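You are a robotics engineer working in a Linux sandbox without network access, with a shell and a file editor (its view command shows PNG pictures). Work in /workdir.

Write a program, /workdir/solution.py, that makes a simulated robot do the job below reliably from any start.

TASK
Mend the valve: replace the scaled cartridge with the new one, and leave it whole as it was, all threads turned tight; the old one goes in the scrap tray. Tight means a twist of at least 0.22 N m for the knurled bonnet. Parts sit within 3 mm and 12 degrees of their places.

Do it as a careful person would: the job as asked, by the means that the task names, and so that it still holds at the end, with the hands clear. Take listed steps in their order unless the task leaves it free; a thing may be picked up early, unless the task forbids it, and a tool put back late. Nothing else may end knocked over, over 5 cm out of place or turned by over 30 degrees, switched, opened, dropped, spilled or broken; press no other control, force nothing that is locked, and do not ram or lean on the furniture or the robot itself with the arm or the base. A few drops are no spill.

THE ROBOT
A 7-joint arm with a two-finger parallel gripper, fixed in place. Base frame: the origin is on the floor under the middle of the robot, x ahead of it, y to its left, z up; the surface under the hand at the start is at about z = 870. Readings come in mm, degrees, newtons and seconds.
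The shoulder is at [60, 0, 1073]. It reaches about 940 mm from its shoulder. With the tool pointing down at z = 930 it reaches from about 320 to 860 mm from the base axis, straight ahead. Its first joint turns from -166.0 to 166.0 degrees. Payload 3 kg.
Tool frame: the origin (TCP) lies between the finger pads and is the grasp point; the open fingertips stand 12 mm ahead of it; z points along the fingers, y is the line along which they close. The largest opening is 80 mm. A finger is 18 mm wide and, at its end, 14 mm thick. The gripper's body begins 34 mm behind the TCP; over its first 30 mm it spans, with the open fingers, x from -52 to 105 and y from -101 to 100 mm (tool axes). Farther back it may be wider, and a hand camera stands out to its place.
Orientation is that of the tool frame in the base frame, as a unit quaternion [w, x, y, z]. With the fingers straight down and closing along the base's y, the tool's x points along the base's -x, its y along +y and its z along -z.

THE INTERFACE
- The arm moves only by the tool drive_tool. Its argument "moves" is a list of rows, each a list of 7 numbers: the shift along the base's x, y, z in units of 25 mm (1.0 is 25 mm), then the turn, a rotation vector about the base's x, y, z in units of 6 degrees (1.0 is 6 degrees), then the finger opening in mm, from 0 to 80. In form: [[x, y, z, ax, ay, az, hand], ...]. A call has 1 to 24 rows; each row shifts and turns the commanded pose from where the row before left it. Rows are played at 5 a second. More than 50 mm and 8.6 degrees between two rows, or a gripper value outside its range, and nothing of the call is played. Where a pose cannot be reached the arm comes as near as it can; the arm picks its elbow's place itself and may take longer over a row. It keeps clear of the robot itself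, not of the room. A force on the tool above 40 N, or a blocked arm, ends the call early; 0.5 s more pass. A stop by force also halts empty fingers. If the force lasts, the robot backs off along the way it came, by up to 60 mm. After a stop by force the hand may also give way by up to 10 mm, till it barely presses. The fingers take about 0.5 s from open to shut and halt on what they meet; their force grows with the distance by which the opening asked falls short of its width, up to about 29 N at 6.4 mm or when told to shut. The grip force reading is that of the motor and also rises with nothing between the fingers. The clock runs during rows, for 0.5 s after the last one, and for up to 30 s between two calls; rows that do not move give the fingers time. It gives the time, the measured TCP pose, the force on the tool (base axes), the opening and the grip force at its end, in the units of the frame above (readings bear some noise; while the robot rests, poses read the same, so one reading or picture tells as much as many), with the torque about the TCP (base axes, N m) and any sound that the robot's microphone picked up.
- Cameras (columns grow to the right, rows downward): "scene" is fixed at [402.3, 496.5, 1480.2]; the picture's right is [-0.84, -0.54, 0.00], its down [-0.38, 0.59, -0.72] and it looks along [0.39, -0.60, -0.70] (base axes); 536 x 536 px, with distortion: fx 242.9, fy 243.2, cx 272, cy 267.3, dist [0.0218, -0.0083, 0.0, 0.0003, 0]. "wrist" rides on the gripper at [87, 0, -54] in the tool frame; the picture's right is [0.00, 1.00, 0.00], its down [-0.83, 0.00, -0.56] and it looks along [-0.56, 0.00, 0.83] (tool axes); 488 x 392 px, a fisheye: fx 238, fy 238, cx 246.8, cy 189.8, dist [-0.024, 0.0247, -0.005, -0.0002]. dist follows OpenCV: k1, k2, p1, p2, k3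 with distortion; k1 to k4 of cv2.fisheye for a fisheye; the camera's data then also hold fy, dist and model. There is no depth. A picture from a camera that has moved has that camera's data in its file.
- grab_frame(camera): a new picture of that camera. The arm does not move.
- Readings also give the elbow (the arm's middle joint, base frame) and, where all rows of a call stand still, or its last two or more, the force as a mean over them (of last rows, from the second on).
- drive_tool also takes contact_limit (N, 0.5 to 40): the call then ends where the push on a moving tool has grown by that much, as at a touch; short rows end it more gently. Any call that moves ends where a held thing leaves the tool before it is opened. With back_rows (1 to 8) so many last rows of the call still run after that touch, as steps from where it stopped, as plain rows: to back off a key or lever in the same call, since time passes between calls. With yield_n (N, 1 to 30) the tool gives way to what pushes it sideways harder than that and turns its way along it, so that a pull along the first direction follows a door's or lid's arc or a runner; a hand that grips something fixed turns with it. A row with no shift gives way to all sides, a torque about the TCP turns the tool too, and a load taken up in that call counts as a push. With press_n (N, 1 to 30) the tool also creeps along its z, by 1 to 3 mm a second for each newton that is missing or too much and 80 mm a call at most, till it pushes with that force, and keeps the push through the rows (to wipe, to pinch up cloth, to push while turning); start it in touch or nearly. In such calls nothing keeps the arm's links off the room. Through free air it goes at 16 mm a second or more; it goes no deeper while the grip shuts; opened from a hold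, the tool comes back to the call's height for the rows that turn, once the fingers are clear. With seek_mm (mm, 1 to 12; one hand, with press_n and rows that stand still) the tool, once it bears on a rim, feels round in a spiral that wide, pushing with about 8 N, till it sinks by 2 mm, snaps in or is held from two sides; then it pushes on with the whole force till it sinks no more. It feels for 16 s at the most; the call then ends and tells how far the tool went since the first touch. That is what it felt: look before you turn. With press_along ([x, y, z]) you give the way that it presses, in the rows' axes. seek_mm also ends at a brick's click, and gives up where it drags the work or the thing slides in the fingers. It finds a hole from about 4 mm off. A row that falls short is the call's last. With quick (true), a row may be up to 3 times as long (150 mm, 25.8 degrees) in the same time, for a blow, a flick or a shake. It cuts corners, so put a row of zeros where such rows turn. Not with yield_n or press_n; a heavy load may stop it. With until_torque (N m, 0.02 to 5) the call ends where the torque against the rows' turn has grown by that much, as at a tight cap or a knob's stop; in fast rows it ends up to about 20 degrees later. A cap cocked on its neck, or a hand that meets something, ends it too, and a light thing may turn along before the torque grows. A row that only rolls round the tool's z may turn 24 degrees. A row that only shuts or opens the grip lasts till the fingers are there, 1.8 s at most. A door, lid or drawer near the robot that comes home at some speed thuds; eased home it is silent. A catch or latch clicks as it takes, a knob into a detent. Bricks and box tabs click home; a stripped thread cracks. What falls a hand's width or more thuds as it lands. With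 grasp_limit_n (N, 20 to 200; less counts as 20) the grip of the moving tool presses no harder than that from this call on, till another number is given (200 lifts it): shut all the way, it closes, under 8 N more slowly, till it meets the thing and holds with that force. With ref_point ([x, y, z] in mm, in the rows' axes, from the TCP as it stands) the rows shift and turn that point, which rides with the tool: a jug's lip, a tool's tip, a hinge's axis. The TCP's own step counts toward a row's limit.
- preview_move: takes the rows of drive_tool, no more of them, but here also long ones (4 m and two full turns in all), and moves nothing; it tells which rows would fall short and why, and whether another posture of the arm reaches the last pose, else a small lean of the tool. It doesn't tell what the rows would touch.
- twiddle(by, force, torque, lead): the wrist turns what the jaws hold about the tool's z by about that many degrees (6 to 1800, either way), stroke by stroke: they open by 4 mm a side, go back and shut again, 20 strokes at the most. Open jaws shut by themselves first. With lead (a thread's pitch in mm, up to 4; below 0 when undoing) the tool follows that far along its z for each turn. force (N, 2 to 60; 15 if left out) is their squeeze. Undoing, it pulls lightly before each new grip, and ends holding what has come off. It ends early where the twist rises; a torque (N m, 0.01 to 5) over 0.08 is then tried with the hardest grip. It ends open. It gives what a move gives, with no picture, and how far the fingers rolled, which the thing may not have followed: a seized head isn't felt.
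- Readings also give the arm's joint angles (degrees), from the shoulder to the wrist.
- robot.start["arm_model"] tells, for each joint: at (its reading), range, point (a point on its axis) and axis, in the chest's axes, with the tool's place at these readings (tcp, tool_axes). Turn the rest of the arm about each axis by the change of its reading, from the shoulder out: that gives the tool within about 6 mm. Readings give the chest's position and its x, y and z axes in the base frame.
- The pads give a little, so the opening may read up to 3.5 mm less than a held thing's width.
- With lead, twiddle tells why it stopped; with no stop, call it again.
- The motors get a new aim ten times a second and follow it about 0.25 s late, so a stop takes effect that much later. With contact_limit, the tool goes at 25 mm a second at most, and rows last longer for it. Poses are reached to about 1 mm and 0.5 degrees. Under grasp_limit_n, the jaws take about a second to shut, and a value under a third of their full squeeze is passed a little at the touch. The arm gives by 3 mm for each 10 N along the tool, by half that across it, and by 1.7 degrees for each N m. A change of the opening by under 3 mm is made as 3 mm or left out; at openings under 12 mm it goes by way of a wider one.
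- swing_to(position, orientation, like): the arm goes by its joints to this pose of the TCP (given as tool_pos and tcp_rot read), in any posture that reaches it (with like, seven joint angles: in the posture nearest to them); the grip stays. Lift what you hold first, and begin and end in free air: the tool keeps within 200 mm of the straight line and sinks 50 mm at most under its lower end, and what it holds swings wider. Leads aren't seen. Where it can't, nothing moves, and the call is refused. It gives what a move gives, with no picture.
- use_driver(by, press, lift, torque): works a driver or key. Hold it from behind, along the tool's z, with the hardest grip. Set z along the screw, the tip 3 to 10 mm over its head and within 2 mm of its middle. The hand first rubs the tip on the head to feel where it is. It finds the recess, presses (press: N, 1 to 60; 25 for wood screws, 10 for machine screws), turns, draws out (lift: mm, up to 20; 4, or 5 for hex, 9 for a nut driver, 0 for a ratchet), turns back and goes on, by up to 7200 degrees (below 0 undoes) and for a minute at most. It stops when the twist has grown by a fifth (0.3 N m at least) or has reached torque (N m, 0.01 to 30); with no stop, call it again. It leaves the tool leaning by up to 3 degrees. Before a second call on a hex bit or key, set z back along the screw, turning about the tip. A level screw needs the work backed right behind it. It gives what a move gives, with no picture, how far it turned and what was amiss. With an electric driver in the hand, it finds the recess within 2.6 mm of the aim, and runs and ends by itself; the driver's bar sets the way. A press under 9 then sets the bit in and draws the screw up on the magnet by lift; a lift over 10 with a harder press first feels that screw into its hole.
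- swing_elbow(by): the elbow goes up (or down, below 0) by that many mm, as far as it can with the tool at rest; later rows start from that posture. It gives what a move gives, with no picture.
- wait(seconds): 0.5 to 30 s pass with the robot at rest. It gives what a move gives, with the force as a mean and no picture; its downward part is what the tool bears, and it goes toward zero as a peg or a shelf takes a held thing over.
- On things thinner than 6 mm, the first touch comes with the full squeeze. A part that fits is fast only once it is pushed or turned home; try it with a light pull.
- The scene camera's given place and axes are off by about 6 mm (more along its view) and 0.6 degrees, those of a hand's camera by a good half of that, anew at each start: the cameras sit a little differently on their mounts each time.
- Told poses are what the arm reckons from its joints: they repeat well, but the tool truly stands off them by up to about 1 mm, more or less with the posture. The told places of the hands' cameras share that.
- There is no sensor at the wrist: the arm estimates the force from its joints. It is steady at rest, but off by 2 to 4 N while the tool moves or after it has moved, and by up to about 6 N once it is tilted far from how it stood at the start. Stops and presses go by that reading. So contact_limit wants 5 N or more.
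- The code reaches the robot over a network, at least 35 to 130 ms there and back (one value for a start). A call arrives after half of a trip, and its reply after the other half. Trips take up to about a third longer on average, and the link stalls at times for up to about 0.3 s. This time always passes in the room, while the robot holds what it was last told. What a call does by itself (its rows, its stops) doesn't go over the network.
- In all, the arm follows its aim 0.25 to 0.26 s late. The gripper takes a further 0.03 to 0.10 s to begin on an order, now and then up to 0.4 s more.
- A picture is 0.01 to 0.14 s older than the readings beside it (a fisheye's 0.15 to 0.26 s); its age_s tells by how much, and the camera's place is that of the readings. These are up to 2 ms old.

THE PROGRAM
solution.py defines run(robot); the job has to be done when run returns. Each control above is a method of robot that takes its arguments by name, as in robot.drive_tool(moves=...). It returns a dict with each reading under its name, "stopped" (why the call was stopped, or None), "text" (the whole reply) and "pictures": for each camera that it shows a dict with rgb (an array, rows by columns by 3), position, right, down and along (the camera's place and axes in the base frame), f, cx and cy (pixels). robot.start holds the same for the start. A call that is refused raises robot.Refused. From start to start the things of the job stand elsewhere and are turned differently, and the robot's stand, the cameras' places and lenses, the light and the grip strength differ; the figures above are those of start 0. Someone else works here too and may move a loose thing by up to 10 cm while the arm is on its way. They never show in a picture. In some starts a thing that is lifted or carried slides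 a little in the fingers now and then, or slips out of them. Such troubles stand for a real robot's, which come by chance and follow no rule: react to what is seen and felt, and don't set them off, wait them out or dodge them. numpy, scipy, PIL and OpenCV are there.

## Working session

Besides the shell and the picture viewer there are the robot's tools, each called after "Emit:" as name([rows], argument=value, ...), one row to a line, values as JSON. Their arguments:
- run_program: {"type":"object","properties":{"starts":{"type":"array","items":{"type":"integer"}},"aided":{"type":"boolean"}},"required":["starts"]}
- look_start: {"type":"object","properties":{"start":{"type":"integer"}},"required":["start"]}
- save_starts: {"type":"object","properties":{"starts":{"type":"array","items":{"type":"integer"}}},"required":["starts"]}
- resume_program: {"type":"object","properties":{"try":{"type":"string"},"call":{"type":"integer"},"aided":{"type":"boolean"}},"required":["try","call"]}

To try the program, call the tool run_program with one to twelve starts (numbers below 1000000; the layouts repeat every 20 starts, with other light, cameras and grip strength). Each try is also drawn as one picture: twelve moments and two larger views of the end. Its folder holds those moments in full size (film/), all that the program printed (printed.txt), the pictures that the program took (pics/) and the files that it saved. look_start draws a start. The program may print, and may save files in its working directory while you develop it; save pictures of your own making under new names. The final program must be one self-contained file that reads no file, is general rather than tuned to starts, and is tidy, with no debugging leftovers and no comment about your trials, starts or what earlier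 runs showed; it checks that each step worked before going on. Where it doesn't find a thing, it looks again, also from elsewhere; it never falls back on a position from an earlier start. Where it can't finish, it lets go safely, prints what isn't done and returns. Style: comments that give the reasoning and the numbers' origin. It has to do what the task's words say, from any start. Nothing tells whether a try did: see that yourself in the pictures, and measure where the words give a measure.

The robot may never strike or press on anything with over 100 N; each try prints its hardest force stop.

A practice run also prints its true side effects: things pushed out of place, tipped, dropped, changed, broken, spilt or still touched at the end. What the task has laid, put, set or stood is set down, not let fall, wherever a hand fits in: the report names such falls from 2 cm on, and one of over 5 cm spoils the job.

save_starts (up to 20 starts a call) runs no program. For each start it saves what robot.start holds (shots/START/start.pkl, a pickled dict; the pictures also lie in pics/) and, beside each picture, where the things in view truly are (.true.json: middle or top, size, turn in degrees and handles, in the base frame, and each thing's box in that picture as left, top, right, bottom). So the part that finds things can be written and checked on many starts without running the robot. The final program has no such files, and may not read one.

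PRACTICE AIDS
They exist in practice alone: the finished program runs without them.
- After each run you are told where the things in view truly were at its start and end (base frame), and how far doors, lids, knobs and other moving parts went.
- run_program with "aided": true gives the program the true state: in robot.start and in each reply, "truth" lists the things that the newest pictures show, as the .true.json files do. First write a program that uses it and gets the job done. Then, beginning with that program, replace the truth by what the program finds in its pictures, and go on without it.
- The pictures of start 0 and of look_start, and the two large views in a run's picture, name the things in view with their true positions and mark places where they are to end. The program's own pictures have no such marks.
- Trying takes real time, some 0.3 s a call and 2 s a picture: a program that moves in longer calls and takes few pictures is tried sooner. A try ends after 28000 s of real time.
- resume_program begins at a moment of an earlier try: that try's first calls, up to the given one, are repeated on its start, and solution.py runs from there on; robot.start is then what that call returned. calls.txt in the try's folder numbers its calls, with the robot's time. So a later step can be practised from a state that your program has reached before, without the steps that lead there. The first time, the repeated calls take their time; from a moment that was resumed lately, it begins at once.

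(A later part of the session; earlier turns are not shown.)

View /workdir/m_wrist0.png

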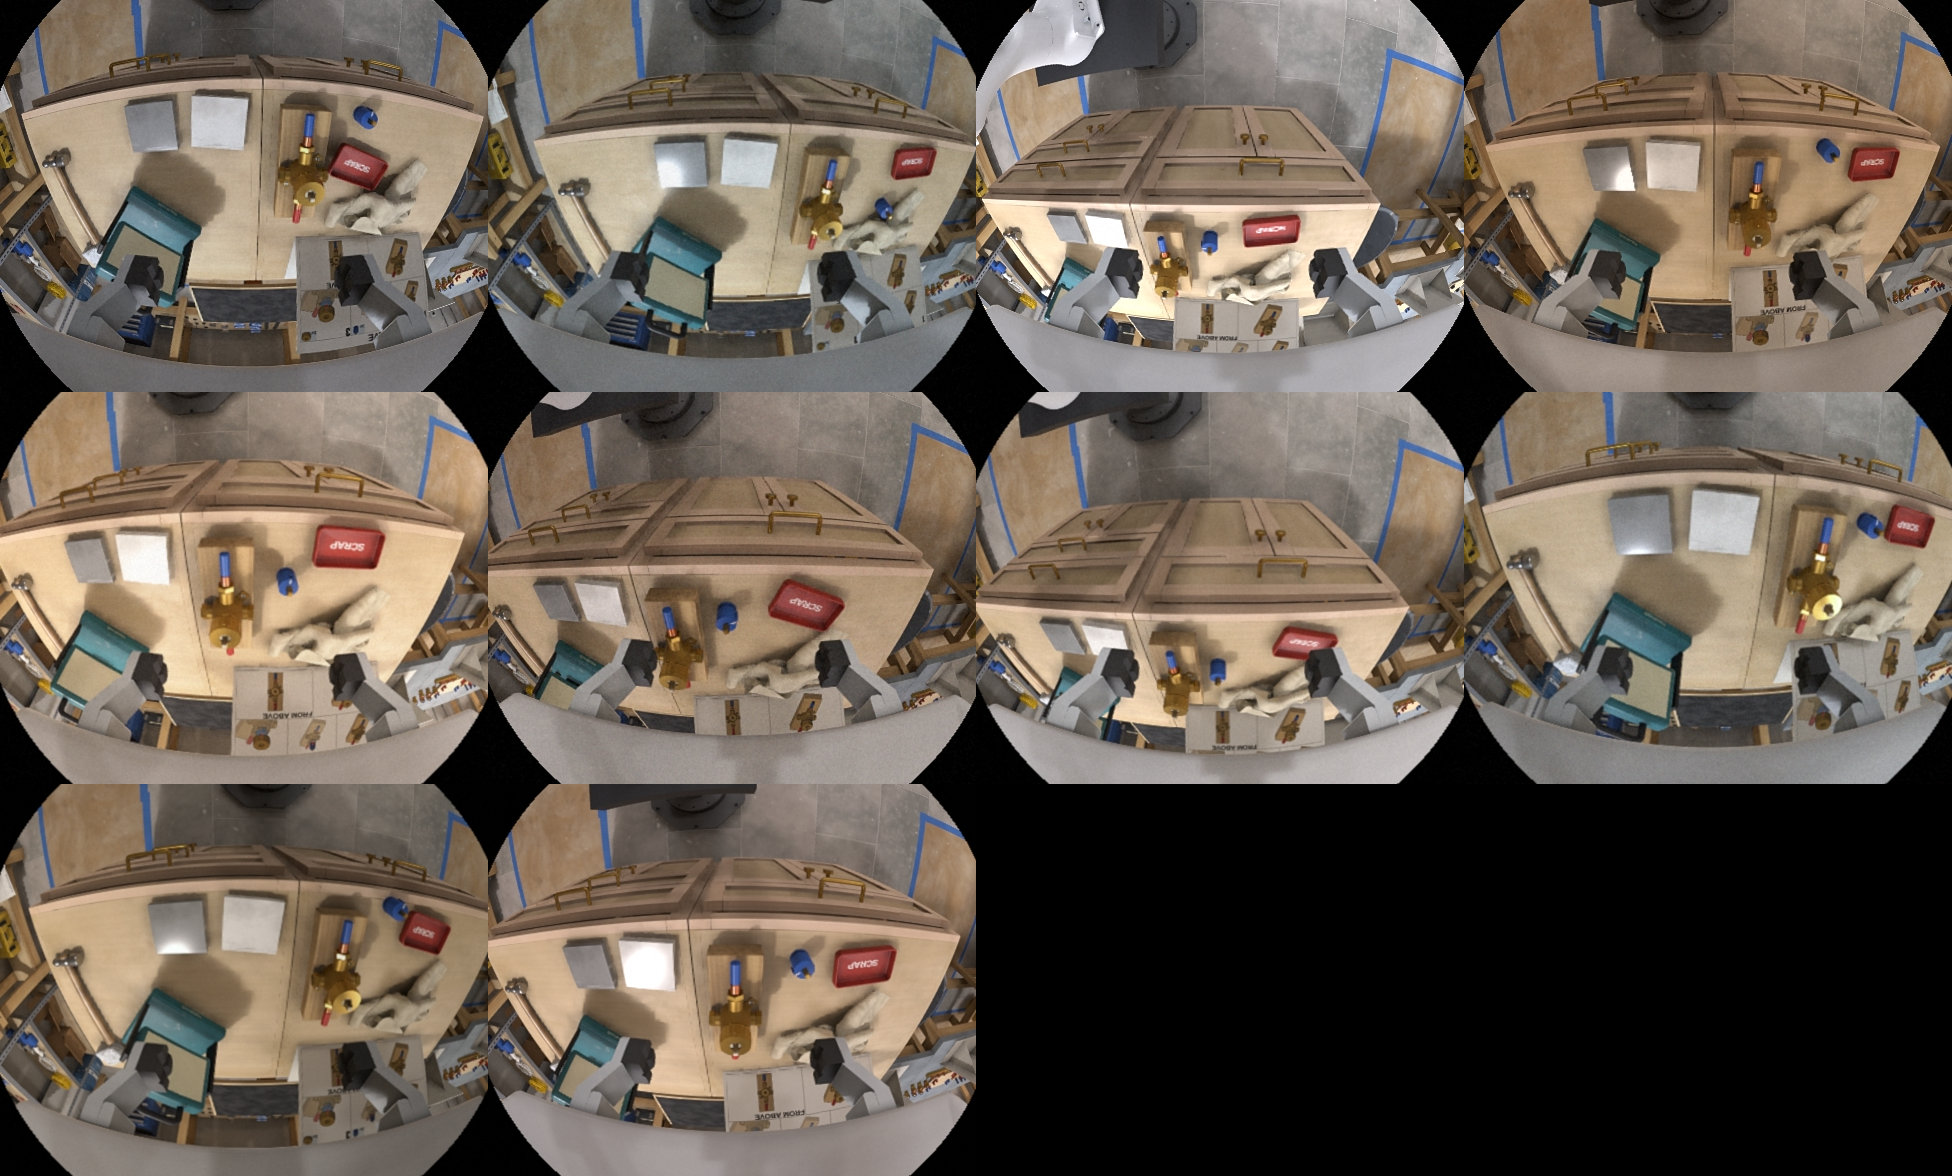

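View /workdir/m_scene0.png

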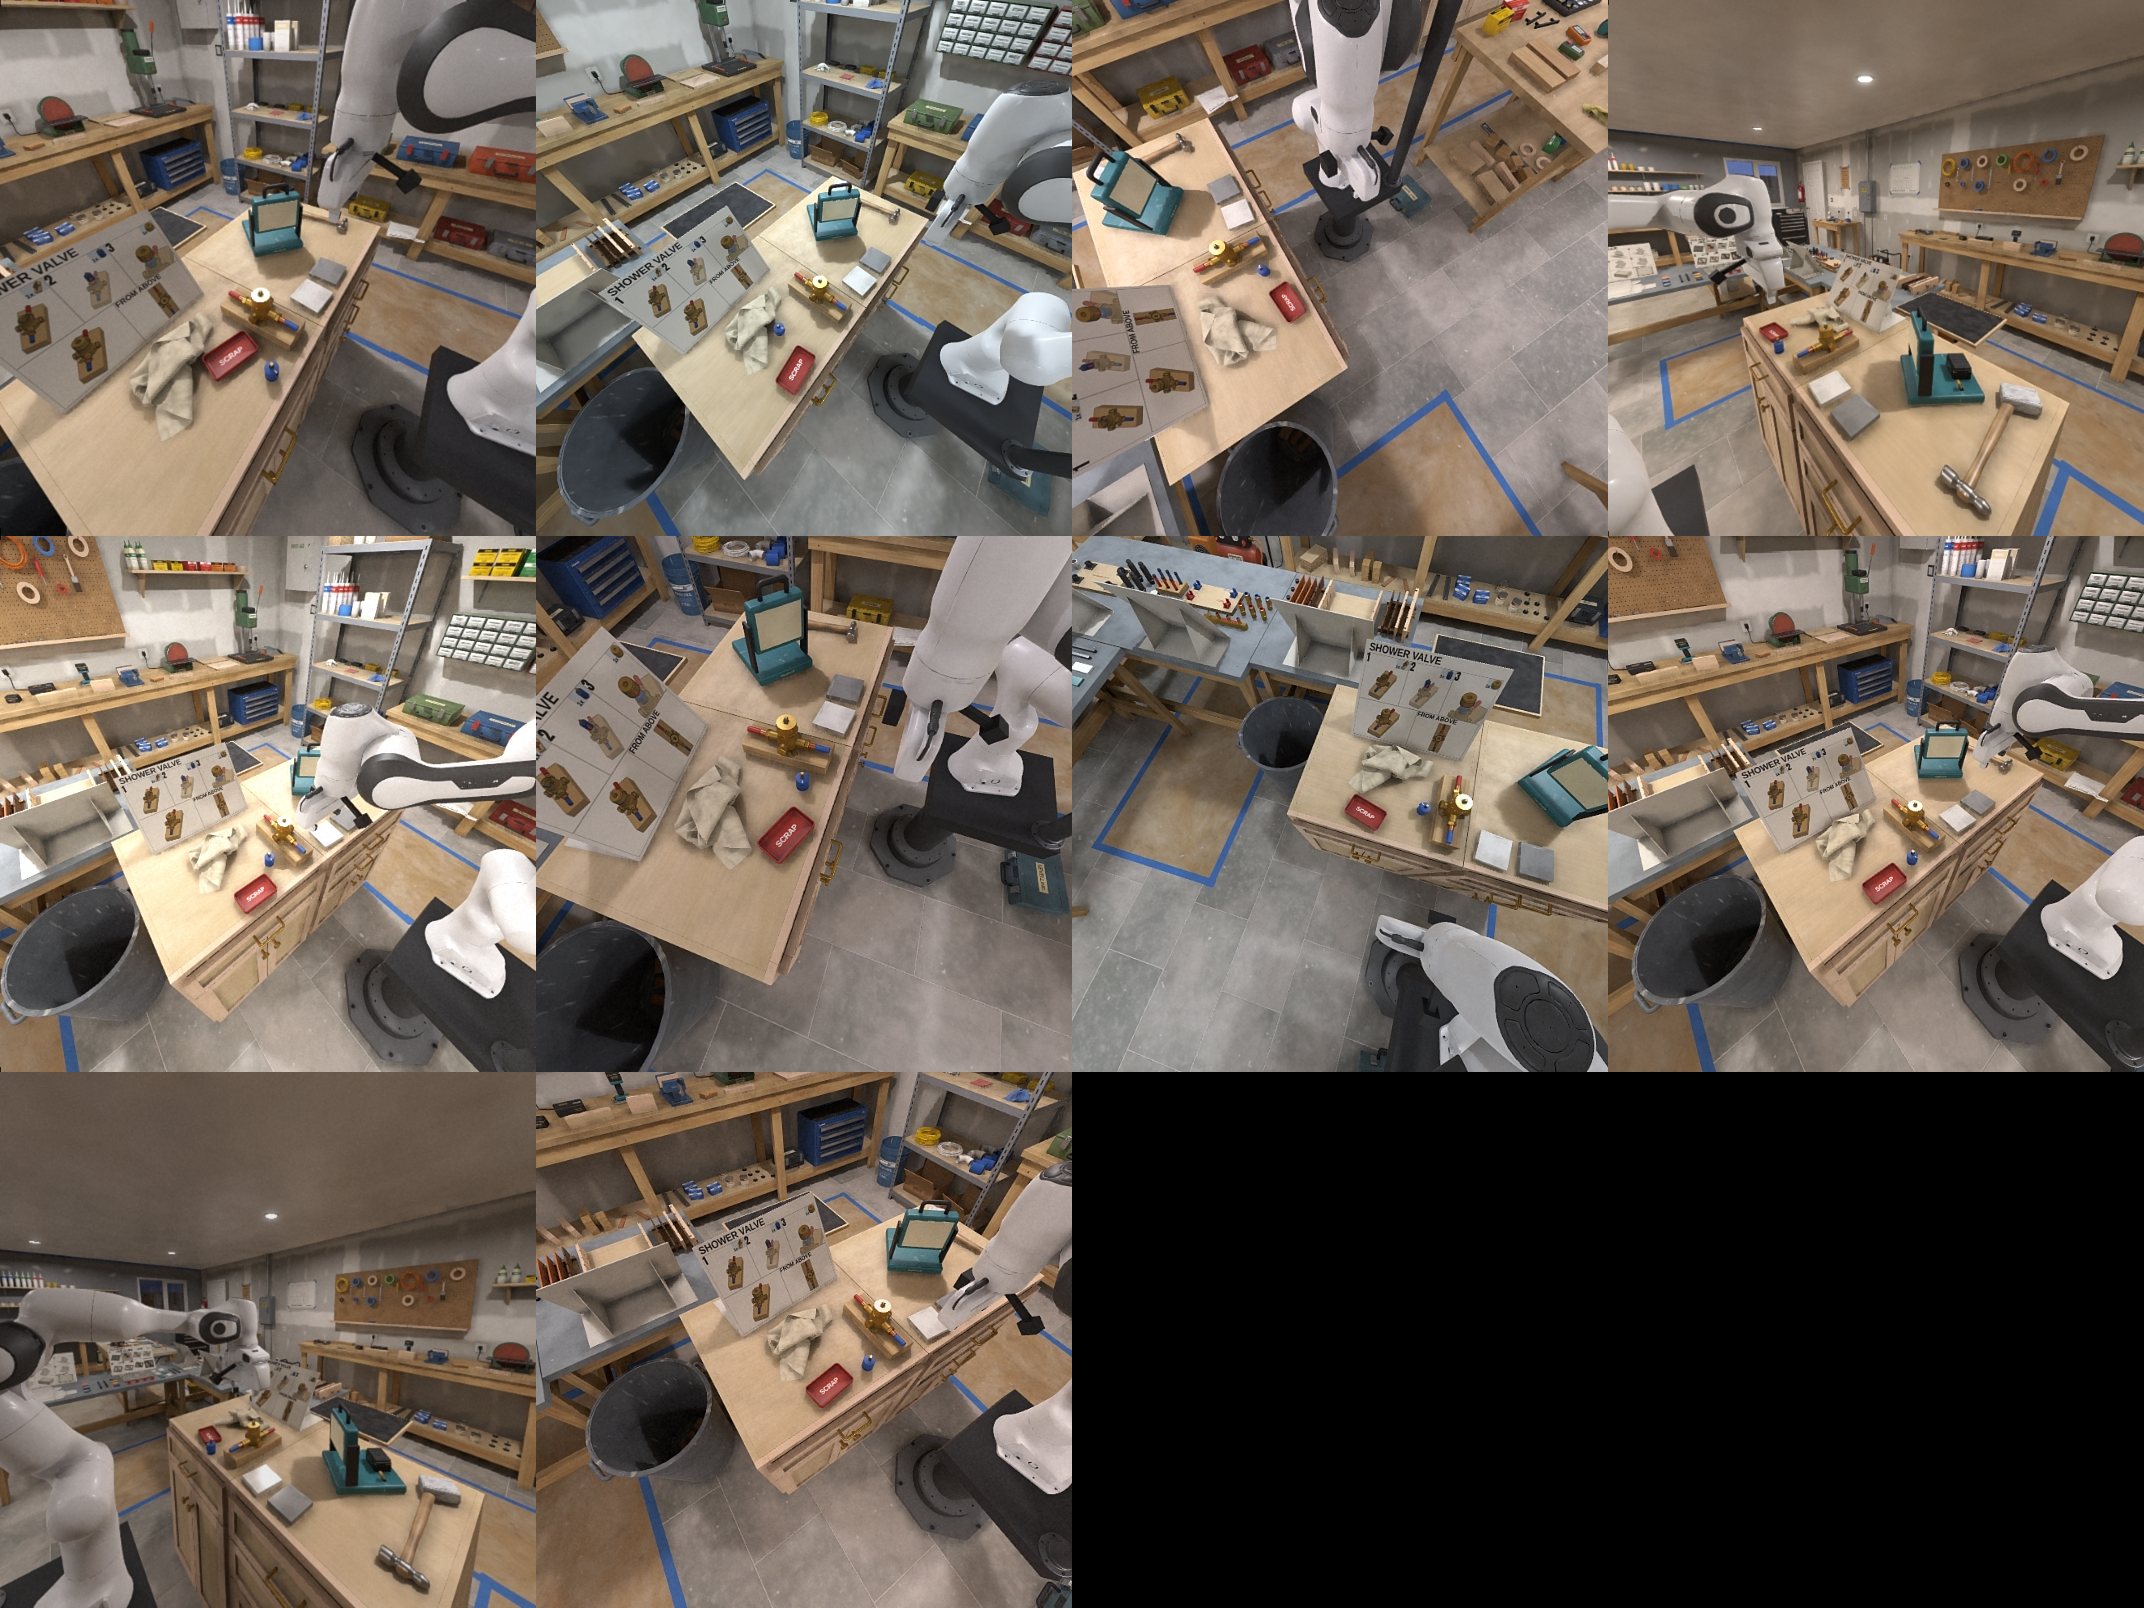

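```bash
cd /workdir; cat > lib.py <<'E'
import numpy as np, pickle
from scipy.spatial.transform import Rotation as Rot
DOWN=np.array([[-1.,0,0],[0,1,0],[0,0,-1]])
def Rz(a): return Rot.from_euler('z',a,degrees=True).as_matrix()
def Ry(a): return Rot.from_euler('y',a,degrees=True).as_matrix()
def Rx(a): return Rot.from_euler('x',a,degrees=True).as_matrix()
def qmat(q): return Rot.from_quat([q[1],q[2],q[3],q[0]]).as_matrix()
class Arm:
    def __init__(s,robot):
        s.r=robot; s.last=robot.start; s.hand=80. if s.last['grip_width']>78 else 0.; s.n=0; s.log=[]
    @property
    def p(s): return np.array(s.last['tool_pos'],float)
    @property
    def R(s): return qmat(s.last['tcp_rot'])
    def call(s,name,**k):
        r=getattr(s.r,name)(**k)
        if 'tool_pos' in r: s.last=r
        print('>>',name,{a:b for a,b in k.items() if a!='moves'},len(k.get('moves',[])));print('   ',r['text'].replace('\n',' | '))
        return r
    def go(s,p=None,R=None,hand=None,step=40,astep=8,hold=0,**k):
        if hand is not None: s.hand=hand
        p=s.p if p is None else np.array(p,float); R=s.R if R is None else R
        d=p-s.p; w=Rot.from_matrix(R@s.R.T).as_rotvec(degrees=True)
        n=int(max(1,np.ceil(np.linalg.norm(d)/step),np.ceil(np.linalg.norm(w)/astep)))
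        rows=[[*map(float,d/n/25),*map(float,w/n/6),s.hand]]*n+[[0,0,0,0,0,0,s.hand]]*hold
        for i in range(0,len(rows),24):
            r=s.call('drive_tool',moves=rows[i:i+24],**k)
            if r['stopped']: break
        return r
    def snap(s,tag,cam='wrist'):
        r=s.r.grab_frame(camera=cam)
        pic=r['pictures'][cam]
        pickle.dump(dict(pic=pic,p=s.p,R=s.R,truth=r.get('truth'),w=s.last['grip_width']),open(f'{tag}.pkl','wb'))
        print('snap',tag,list(r.keys()))
        return r
def truth(r,name):
    t=r['truth']
    if isinstance(t,dict): t=t['things']
    for x in t:
        if x['name']==name: return x
E
cat > body.py <<'E'
def run(robot):
    a=Arm(robot)
    print(robot.start['truth'])
    V=np.array(truth(robot.start,'knurled bonnet')['centre']); N=np.array(truth(robot.start,'new cartridge')['centre'])
    a.go([680,350,1130],Ry(-25)@DOWN); a.snap('board')
    a.go([V[0],V[1],1100],DOWN); a.snap('v0')
    a.go([V[0],V[1],1030],DOWN); a.snap('v1')
    a.go([V[0]+50,V[1],1030],DOWN); a.snap('v2')
    a.go([V[0]+87,V[1],1030],DOWN); a.snap('v3')
    a.go([V[0],V[1],1030],Rz(-80)@DOWN); a.snap('v4')
    a.go([N[0],N[1],1050],DOWN);
    a.go([N[0],N[1],960],DOWN); a.snap('n0')
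    a.go([N[0]+60,N[1],960],DOWN); a.snap('n1')
    a.go([N[0],N[1],1050],DOWN);
    a.go([N[0],N[1],1050],Rz(-90)@DOWN);
    a.go([N[0],N[1],980],Rz(-90)@DOWN); a.snap('n2')
    a.go([N[0],N[1],1050]);
E
cat lib.py body.py > solution.py
```

```text
(no output)
```

Emit:
run_program(starts=[0], aided=true)

```text
start 0: the program ran to its end; ended at 25 s after 22 calls; force stops 0; side effects: none; picture: runs/003_start0/film.png
truly, at the start (base frame, mm): new cartridge middle [543.0, 295.0, 900.0], turned -101.0 degrees; knurled bonnet middle [655.0, 175.0, 973.0], turned -90.0 degrees; scaled cartridge middle [654.0, 175.0, 972.0], turned -90.0 degrees; tray top [659.0, 311.0, 874.0], turned -108.0 degrees; stone sample middle [570.0, 19.0, 878.0], turned -96.0 degrees; shower valve middle [655.0, 175.0, 920.0], turned -90.0 degrees; stone sample middle [571.0, -112.0, 878.0], turned -90.0 degrees; flood light head middle [808.0, -145.0, 1023.0], turned to 0.0 degrees (shut 0.0, open 60.0)
truly, at the end (base frame, mm): new cartridge middle [543.0, 295.0, 900.0], turned -101.0 degrees; knurled bonnet middle [655.0, 175.0, 973.0], turned -90.0 degrees; tray top [659.0, 311.0, 874.0], turned -108.0 degrees; scrap tray middle [659.0, 311.0, 881.0], turned -108.0 degrees; shower valve middle [655.0, 175.0, 920.0], turned -90.0 degrees; canvas drop cloth middle [767.0, 395.0, 891.0], its own corners [[745.0, 403.0, 872.0], [823.0, 271.0, 871.0], [761.0, 344.0, 928.0], [662.0, 531.0, 872.0]], 17% lying open; stone sample middle [570.0, 19.0, 878.0], turned -96.0 degrees; island cabinet drawer middle [681.0, 400.0, 740.0], slid to 0.0 (shut 0.0, open 400.0); stone sample middle [571.0, -112.0, 878.0], turned -90.0 degrees; shower valve leaflet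 middle [973.0, 401.0, 1003.0], turned -92.0 degrees
truly, parts that move: flood light head turns from 0 (shut) to 60 (open) degrees: 0 at the start, 0 to 0 on the way, 0 at the end; island cabinet drawer slides from 0 (shut) to 400 (open) mm: 0 at the start, 0 to 0 on the way, 0 at the end
[-0.0001, 0.0, 1.0]]
snap n0 ['stopped', 'text', 'taken', 'truth', 'pictures']
>> drive_tool {} 2
    t: 16.4 | tool_pos: [603.3, 295.0, 959.5] | tcp_rot: [0.001, 0.0, 1.0, -0.002] | ft_force: [-0.2, 0.4, 0.6] | moment: [0.03, 0.06, -0.19] | grip_width: 80.1 | grasp_force: 0.1 | joint angles: [18.4, 19.2, 10.8, 110.3, -4.9, 50.9, 31.8] | elbow: [225.8, 72.0, 1344.9] | joints allow a turn about the tool's z of: [90.0, -270.0] | chest position: [0.1, -0.1, 1073.0] | chest axes: [[1.0, 0.0, 0.0], [0.0, 1.0, 0.0], [0.0, 0.0, 1.0]]
snap n1 ['stopped', 'text', 'taken', 'truth', 'pictures']
>> drive_tool {} 3
    t: 17.7 | tool_pos: [542.1, 294.9, 1050.0] | tcp_rot: [0.001, 0.001, 1.0, 0.002] | ft_force: [0.2, -1.3, -1.0] | moment: [0.18, -0.02, -0.04] | grip_width: 80.1 | grasp_force: 0.0 | joint angles: [18.9, 4.1, 12.8, 116.7, -0.9, 59.1, 32.2] | elbow: [151.9, 51.0, 1382.0] | joints allow a turn about the tool's z of: [80.0, -240.0] | chest position: [0.2, -0.1, 1073.0] | chest axes: [[1.0, 0.0, -0.0001], [0.0, 1.0, 0.0], [0.0001, 0.0, 1.0]]
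>> drive_tool {} 12
    t: 23.1 | tool_pos: [544.4, 295.0, 1050.6] | tcp_rot: [-0.002, 0.707, 0.707, 0.0] | ft_force: [1.5, 0.3, 1.8] | moment: [0.01, 0.11, -0.16] | grip_width: 80.1 | grasp_force: 0.1 | joint angles: [108.0, 42.2, -91.1, 113.1, 44.6, 74.0, 91.2] | elbow: [72.9, 226.0, 1308.0] | joints allow a turn about the tool's z of: [30.0, -320.0] | chest position: [0.2, -0.1, 1073.0] | chest axes: [[1.0, 0.0, -0.0001], [0.0, 1.0, 0.0], [0.0001, 0.0, 1.0]]
>> drive_tool {} 2
    t: 24.2 | tool_pos: [542.7, 294.3, 979.6] | tcp_rot: [-0.001, 0.706, 0.708, 0.0] | ft_force: [1.9, -0.5, -0.2] | moment: [0.09, 0.04, -0.08] | grip_width: 80.1 | grasp_force: 0.1 | joint angles: [105.0, 45.3, -83.9, 117.6, 50.3, 67.0, 88.3] | elbow: [80.0, 244.0, 1289.0] | joints allow a turn about the tool's z of: [40.0, -320.0] | chest position: [0.1, -0.1, 1073.0] | chest axes: [[1.0, 0.0, 0.0], [0.0, 1.0, 0.0], [0.0, 0.0, 1.0]]
snap n2 ['stopped', 'text', 'taken', 'truth', 'pictures']
>> drive_tool {} 2
    t: 25.4 | tool_pos: [542.8, 295.2, 1050.5] | tcp_rot: [-0.001, 0.707, 0.708, 0.001] | ft_force: [1.6, -1.8, -1.5] | moment: [0.14, 0.15, -0.05] | grip_width: 80.1 | grasp_force: 0.0 | joint angles: [108.5, 42.1, -91.3, 113.5, 44.4, 73.7, 91.2] | elbow: [71.0, 226.1, 1309.2] | joints allow a turn about the tool's z of: [30.0, -320.0] | chest position: [0.1, -0.1, 1073.0] | chest axes: [[1.0, 0.0, 0.0], [0.0, 1.0, 0.0], [0.0, 0.0, 1.0]]
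```

```bash
cd /workdir; ls -R runs/003_start0; head -c 5000 runs/003_start0/printed.txt; cat runs/003_start0/calls.txt | head; cat > mont.py <<'E'
import sys,pickle,numpy as np,cv2
from PIL import Image
out=sys.argv[1]; sc=float(sys.argv[2]); nc=int(sys.argv[3])
ims=[]
for f in sys.argv[4:]:
    im=pickle.load(open(f,'rb'))['pic']['rgb'] if f.endswith('pkl') else np.array(Image.open(f).convert('RGB'))
    im=cv2.resize(im,None,fx=sc,fy=sc,interpolation=cv2.INTER_CUBIC)
    cv2.putText(im,'/'.join(f.split('/')[-2:]),(5,15),0,.5,(255,255,0),1); ims.append(im)
h=max(i.shape[0] for i in ims);w=max(i.shape[1] for i in ims)
M=np.zeros((h*((len(ims)+nc-1)//nc),w*nc,3),np.uint8)
for j,i in enumerate(ims): M[(j//nc)*h:(j//nc)*h+i.shape[0],(j%nc)*w:(j%nc)*w+i.shape[1]]=i
Image.fromarray(M).save(out)
E
```

```text
runs/003_start0:
board.pkl
calls.txt
film
film.png
n0.pkl
n1.pkl
n2.pkl
pics
printed.txt
solution.py
v0.pkl
v1.pkl
v2.pkl
v3.pkl
v4.pkl

runs/003_start0/film:
00_0s.png
01_0s.png
02_6s.png
03_6s.png
04_11s.png
05_11s.png
06_16s.png
07_16s.png
08_23s.png
09_23s.png
10_25s.png
11_25s.png

runs/003_start0/pics:
000_scene.json
000_scene.png
000_wrist.json
000_wrist.png
002_wrist.json
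002_wrist.png
004_wrist.json
004_wrist.png
007_wrist.json
007_wrist.png
009_wrist.json
009_wrist.png
011_wrist.json
011_wrist.png
014_wrist.json
014_wrist.png
017_wrist.json
017_wrist.png
020_wrist.json
020_wrist.png
025_wrist.json
025_wrist.png
[{'name': 'new cartridge', 'centre': [543.0, 295.0, 900.0], 'size': [35.0, 38.0, 61.0], 'yaw': -101.0, 'tilt': 0, 'foot_top_z': [870.0, 931.0]}, {'name': 'knurled bonnet', 'centre': [655.0, 175.0, 973.0], 'size': [51.0, 51.0, 28.0], 'yaw': -90.0, 'tilt': 0, 'foot_top_z': [959.0, 987.0]}, {'name': 'scaled cartridge', 'centre': [654.0, 175.0, 972.0], 'size': [35.0, 38.0, 61.0], 'yaw': -90.0, 'tilt': 0, 'foot_top_z': [942.0, 1003.0]}, {'name': 'tray', 'top': [659.0, 311.0, 874.0], 'size': [124.0, 69.0], 'yaw': -108.0}, {'name': 'stone sample', 'centre': [570.0, 19.0, 878.0], 'size': [100.0, 100.0, 16.0], 'yaw': -96.0, 'tilt': 0, 'foot_top_z': [870.0, 886.0]}, {'name': 'shower valve', 'centre': [655.0, 175.0, 920.0], 'size': [92.0, 240.0, 100.0], 'yaw': -90.0, 'tilt': 0, 'foot_top_z': [870.0, 970.0]}, {'name': 'stone sample', 'centre': [571.0, -112.0, 878.0], 'size': [100.0, 100.0, 16.0], 'yaw': -90.0, 'tilt': 0, 'foot_top_z': [870.0, 886.0]}, {'name': 'flood light head', 'centre': [808.0, -145.0, 1023.0], 'handles': [[808.0, -145.0, 1120.0]], 'moves': 'turns', 'axis': [0.64, 0.77, 0.0], 'pivot': [808.0, -145.0, 1020.0], 'now': 0.0, 'shut_open': [0.0, 60.0]}]
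>> drive_tool {} 9
    t: 2.7 | tool_pos: [679.6, 350.7, 1130.0] | tcp_rot: [0.215, -0.001, 0.977, 0.0] | ft_force: [1.8, 1.1, -0.2] | moment: [-0.01, 0.1, -0.16] | grip_width: 80.1 | grasp_force: 0.0 | joint angles: [18.5, 16.9, 15.2, 94.7, -23.0, 49.6, 44.2] | elbow: [213.0, 74.0, 1351.9] | joints allow a turn about the tool's z of: [80.0, -260.0] | chest position: [0.1, -0.1, 1073.0] | chest axes: [[1.0, 0.0, 0.0], [0.0, 1.0, 0.0], [0.0, 0.0, 1.0]]
snap board ['stopped', 'text', 'taken', 'truth', 'pictures']
>> drive_tool {} 5
    t: 4.5 | tool_pos: [654.1, 174.4, 1099.7] | tcp_rot: [0.0, -0.002, 1.0, 0.002] | ft_force: [1.0, 1.3, 0.2] | moment: [-0.09, 0.08, -0.16] | grip_width: 80.1 | grasp_force: 0.1 | joint angles: [4.6, 11.6, 12.7, 99.6, -2.5, 69.1, 17.8] | elbow: [200.1, 29.8, 1365.9] | joints allow a turn about the tool's z of: [100.0, -230.0] | chest position: [0.2, 0.0, 1073.0] | chest axes: [[1.0, 0.0, -0.0001], [0.0, 1.0, -0.0001], [0.0001, 0.0001, 1.0]]
snap v0 ['stopped', 'text', 'taken', 'truth', 'pictures']
>> drive_tool {} 2
    t: 5.7 | tool_pos: [655.7, 175.1, 1030.1] | tcp_rot: [0.002, 0.004, 1.0, -0.003] | ft_force: [1.7, -1.2, 0.7] | moment: [0.23, 0.11, -0.05] | grip_width: 80.1 | grasp_force: 0.1 | joint angles: [5.2, 14.8, 12.2, 105.6, -4.2, 59.9, 19.6] | elbow: [217.0, 32.0, 1357.8] | joints allow a turn about the tool's z of: [100.0, -260.0] | chest position: [-0.0, -0.1, 1073.0] | chest axes: [[1.0, 0.0, 0.0], [0.0, 1.0, 0.0], [0.0, 0.0, 1.0]]
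snap v1 ['stopped', 'text', 'taken', 'truth', 'pictures']
>> drive_tool {} 2
    t: 6.9 | tool_pos: [704.7, 174.0, 1030.5] | tcp_rot: [-0.001, -0.001, 1.0, 0.0] | ft_force: [0.9, 1.2, 0.8] | moment: [-0.21, 0.15, -0.04] | grip_width: 80.1 | grasp_force: 0.2 | joint angles: [5.3, 23.2, 11.5, 93.2, -5.0, 64.2, 18.0] | elbow: [257.0, 34.8, 1331.0] | joints allow a turn about the tool's z of: [110.0, -250.0] | chest position: [0.1, -0.1, 1073.0] | chest axes: [[1.0, 0.0, 0.0], [0.0, 1.0, 0.0], [0.0, 0.0, 1.0]]
snap v2 ['stopped', 'text', 'taken', 'truth', 'pictures']
>> drive_tool {} 1
    t: 7.9 | tool_pos: [742.0, 176.3, 1030.1] | tcp_rot: [0.0, -0.001, 1.0, 0.0] | ft_force: [-1.0, 0.6, 0.6] | moment: [0.04, -0.02, 0.02] | grip_width: 80.1 | grasp_force: 0.0 | joint angles: [6.0, 30.5, 10.9, 82.0, -5.9, 68.1, 17.6] | elbow: [287.1, 40.1, 1303.7] | joints allow a turn about the tool's z of: [110.0, -240.0] | chest position: [-0.0, -0.1, 1073.0] | chest axes: [[1.0, 0.0, 0.0001], [0.0, 1.0, 0.0], [-0.0001, 0.0, 1.0]]
snap v3 ['stopped', 'text', 'taken', 'truth', 'pictures']
>> drive_tool {} 11
    t: 10.9 | tool_pos: [655.1, 174.8, 1030.2] | tcp_rot: [0.003, 0.644, 0.765, 0.0] | ft_force: [2.5, -0.4, -0.5] | moment: [0.12, 0.34, -0.02] | grip_width: 80.1 | grasp_force: 0.1 | joint angles: [15.4, 14.4, 1.2, 105.8, -0.7, 59.6, 97.1] | elbow: [211.9, 44.0, 1359.1] | joints allow a turn about the tool's z of: [20.0, -310.0] | chest position: [0.1, -0.1, 1073.0] | chest axes: [[1.0, 0.0, 0.0], [0.0, 1.0, 0.0], [0.0, 0.0, 1.0]]
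snap v4 ['stopped', 'text', 'taken', 'truth', 'pictures']
>> drive_tool {} 11
    t: 13.9 | tool_pos: [543.0, 294.1, 1049.8] | tcp_rot: [-0.002, -0.001, 1.0, -0.004] | ft_force: [1.5, -1.0, -1.0] | moment: [0.2, 0.14, 0.02] | grip_width: 80.1 | grasp_force: 0.0 | joint angles: [18.9, 4.5, 12.7, 116.2, -1.5, 59.8, 32.3] | elbow: [153.0, 51.0, 1382.2] | joints allow a turn about the tool's z of: [80.0, -240.0] | chest position: [0.1, -0.1, 1073.0] | chest axes: [[1.0, 0.0, 0.0], [0.0, 1.0, 0.0], [0.0, 0.0, 1.0]]
>> drive_tool {} 3
    t: 15.2 | tool_pos: [543.2, 295.6, 960.5] | tcp_rot: [0.0, 0.0, 1.0, 0.004] | ft_force: [1.9, 1.1, 0.2] | moment: [-0.12, 0.2, -0.06] | grip_width: 80.1 | grasp_force: 0.0 | joint angles: [19.2, 11.1, 12.5, 122.0, -2.8, 47.0, 33.4] | elbow: [1861 2.7 s drive_tool
2 2.9 s grab_frame
3 4.5 s drive_tool
4 4.7 s grab_frame
5 5.7 s drive_tool
6 5.8 s grab_frame
7 6.9 s drive_tool
8 7.0 s grab_frame
9 7.9 s drive_tool
10 8.0 s grab_frame
```

```bash
cd /workdir; d=runs/003_start0; python3 mont.py a.png 2 2 $d/board.pkl $d/v1.pkl $d/v2.pkl $d/v3.pkl;  python3 mont.py b.png 2 2 $d/v4.pkl $d/n0.pkl $d/n1.pkl $d/n2.pkl
```

```text
(no output)
```

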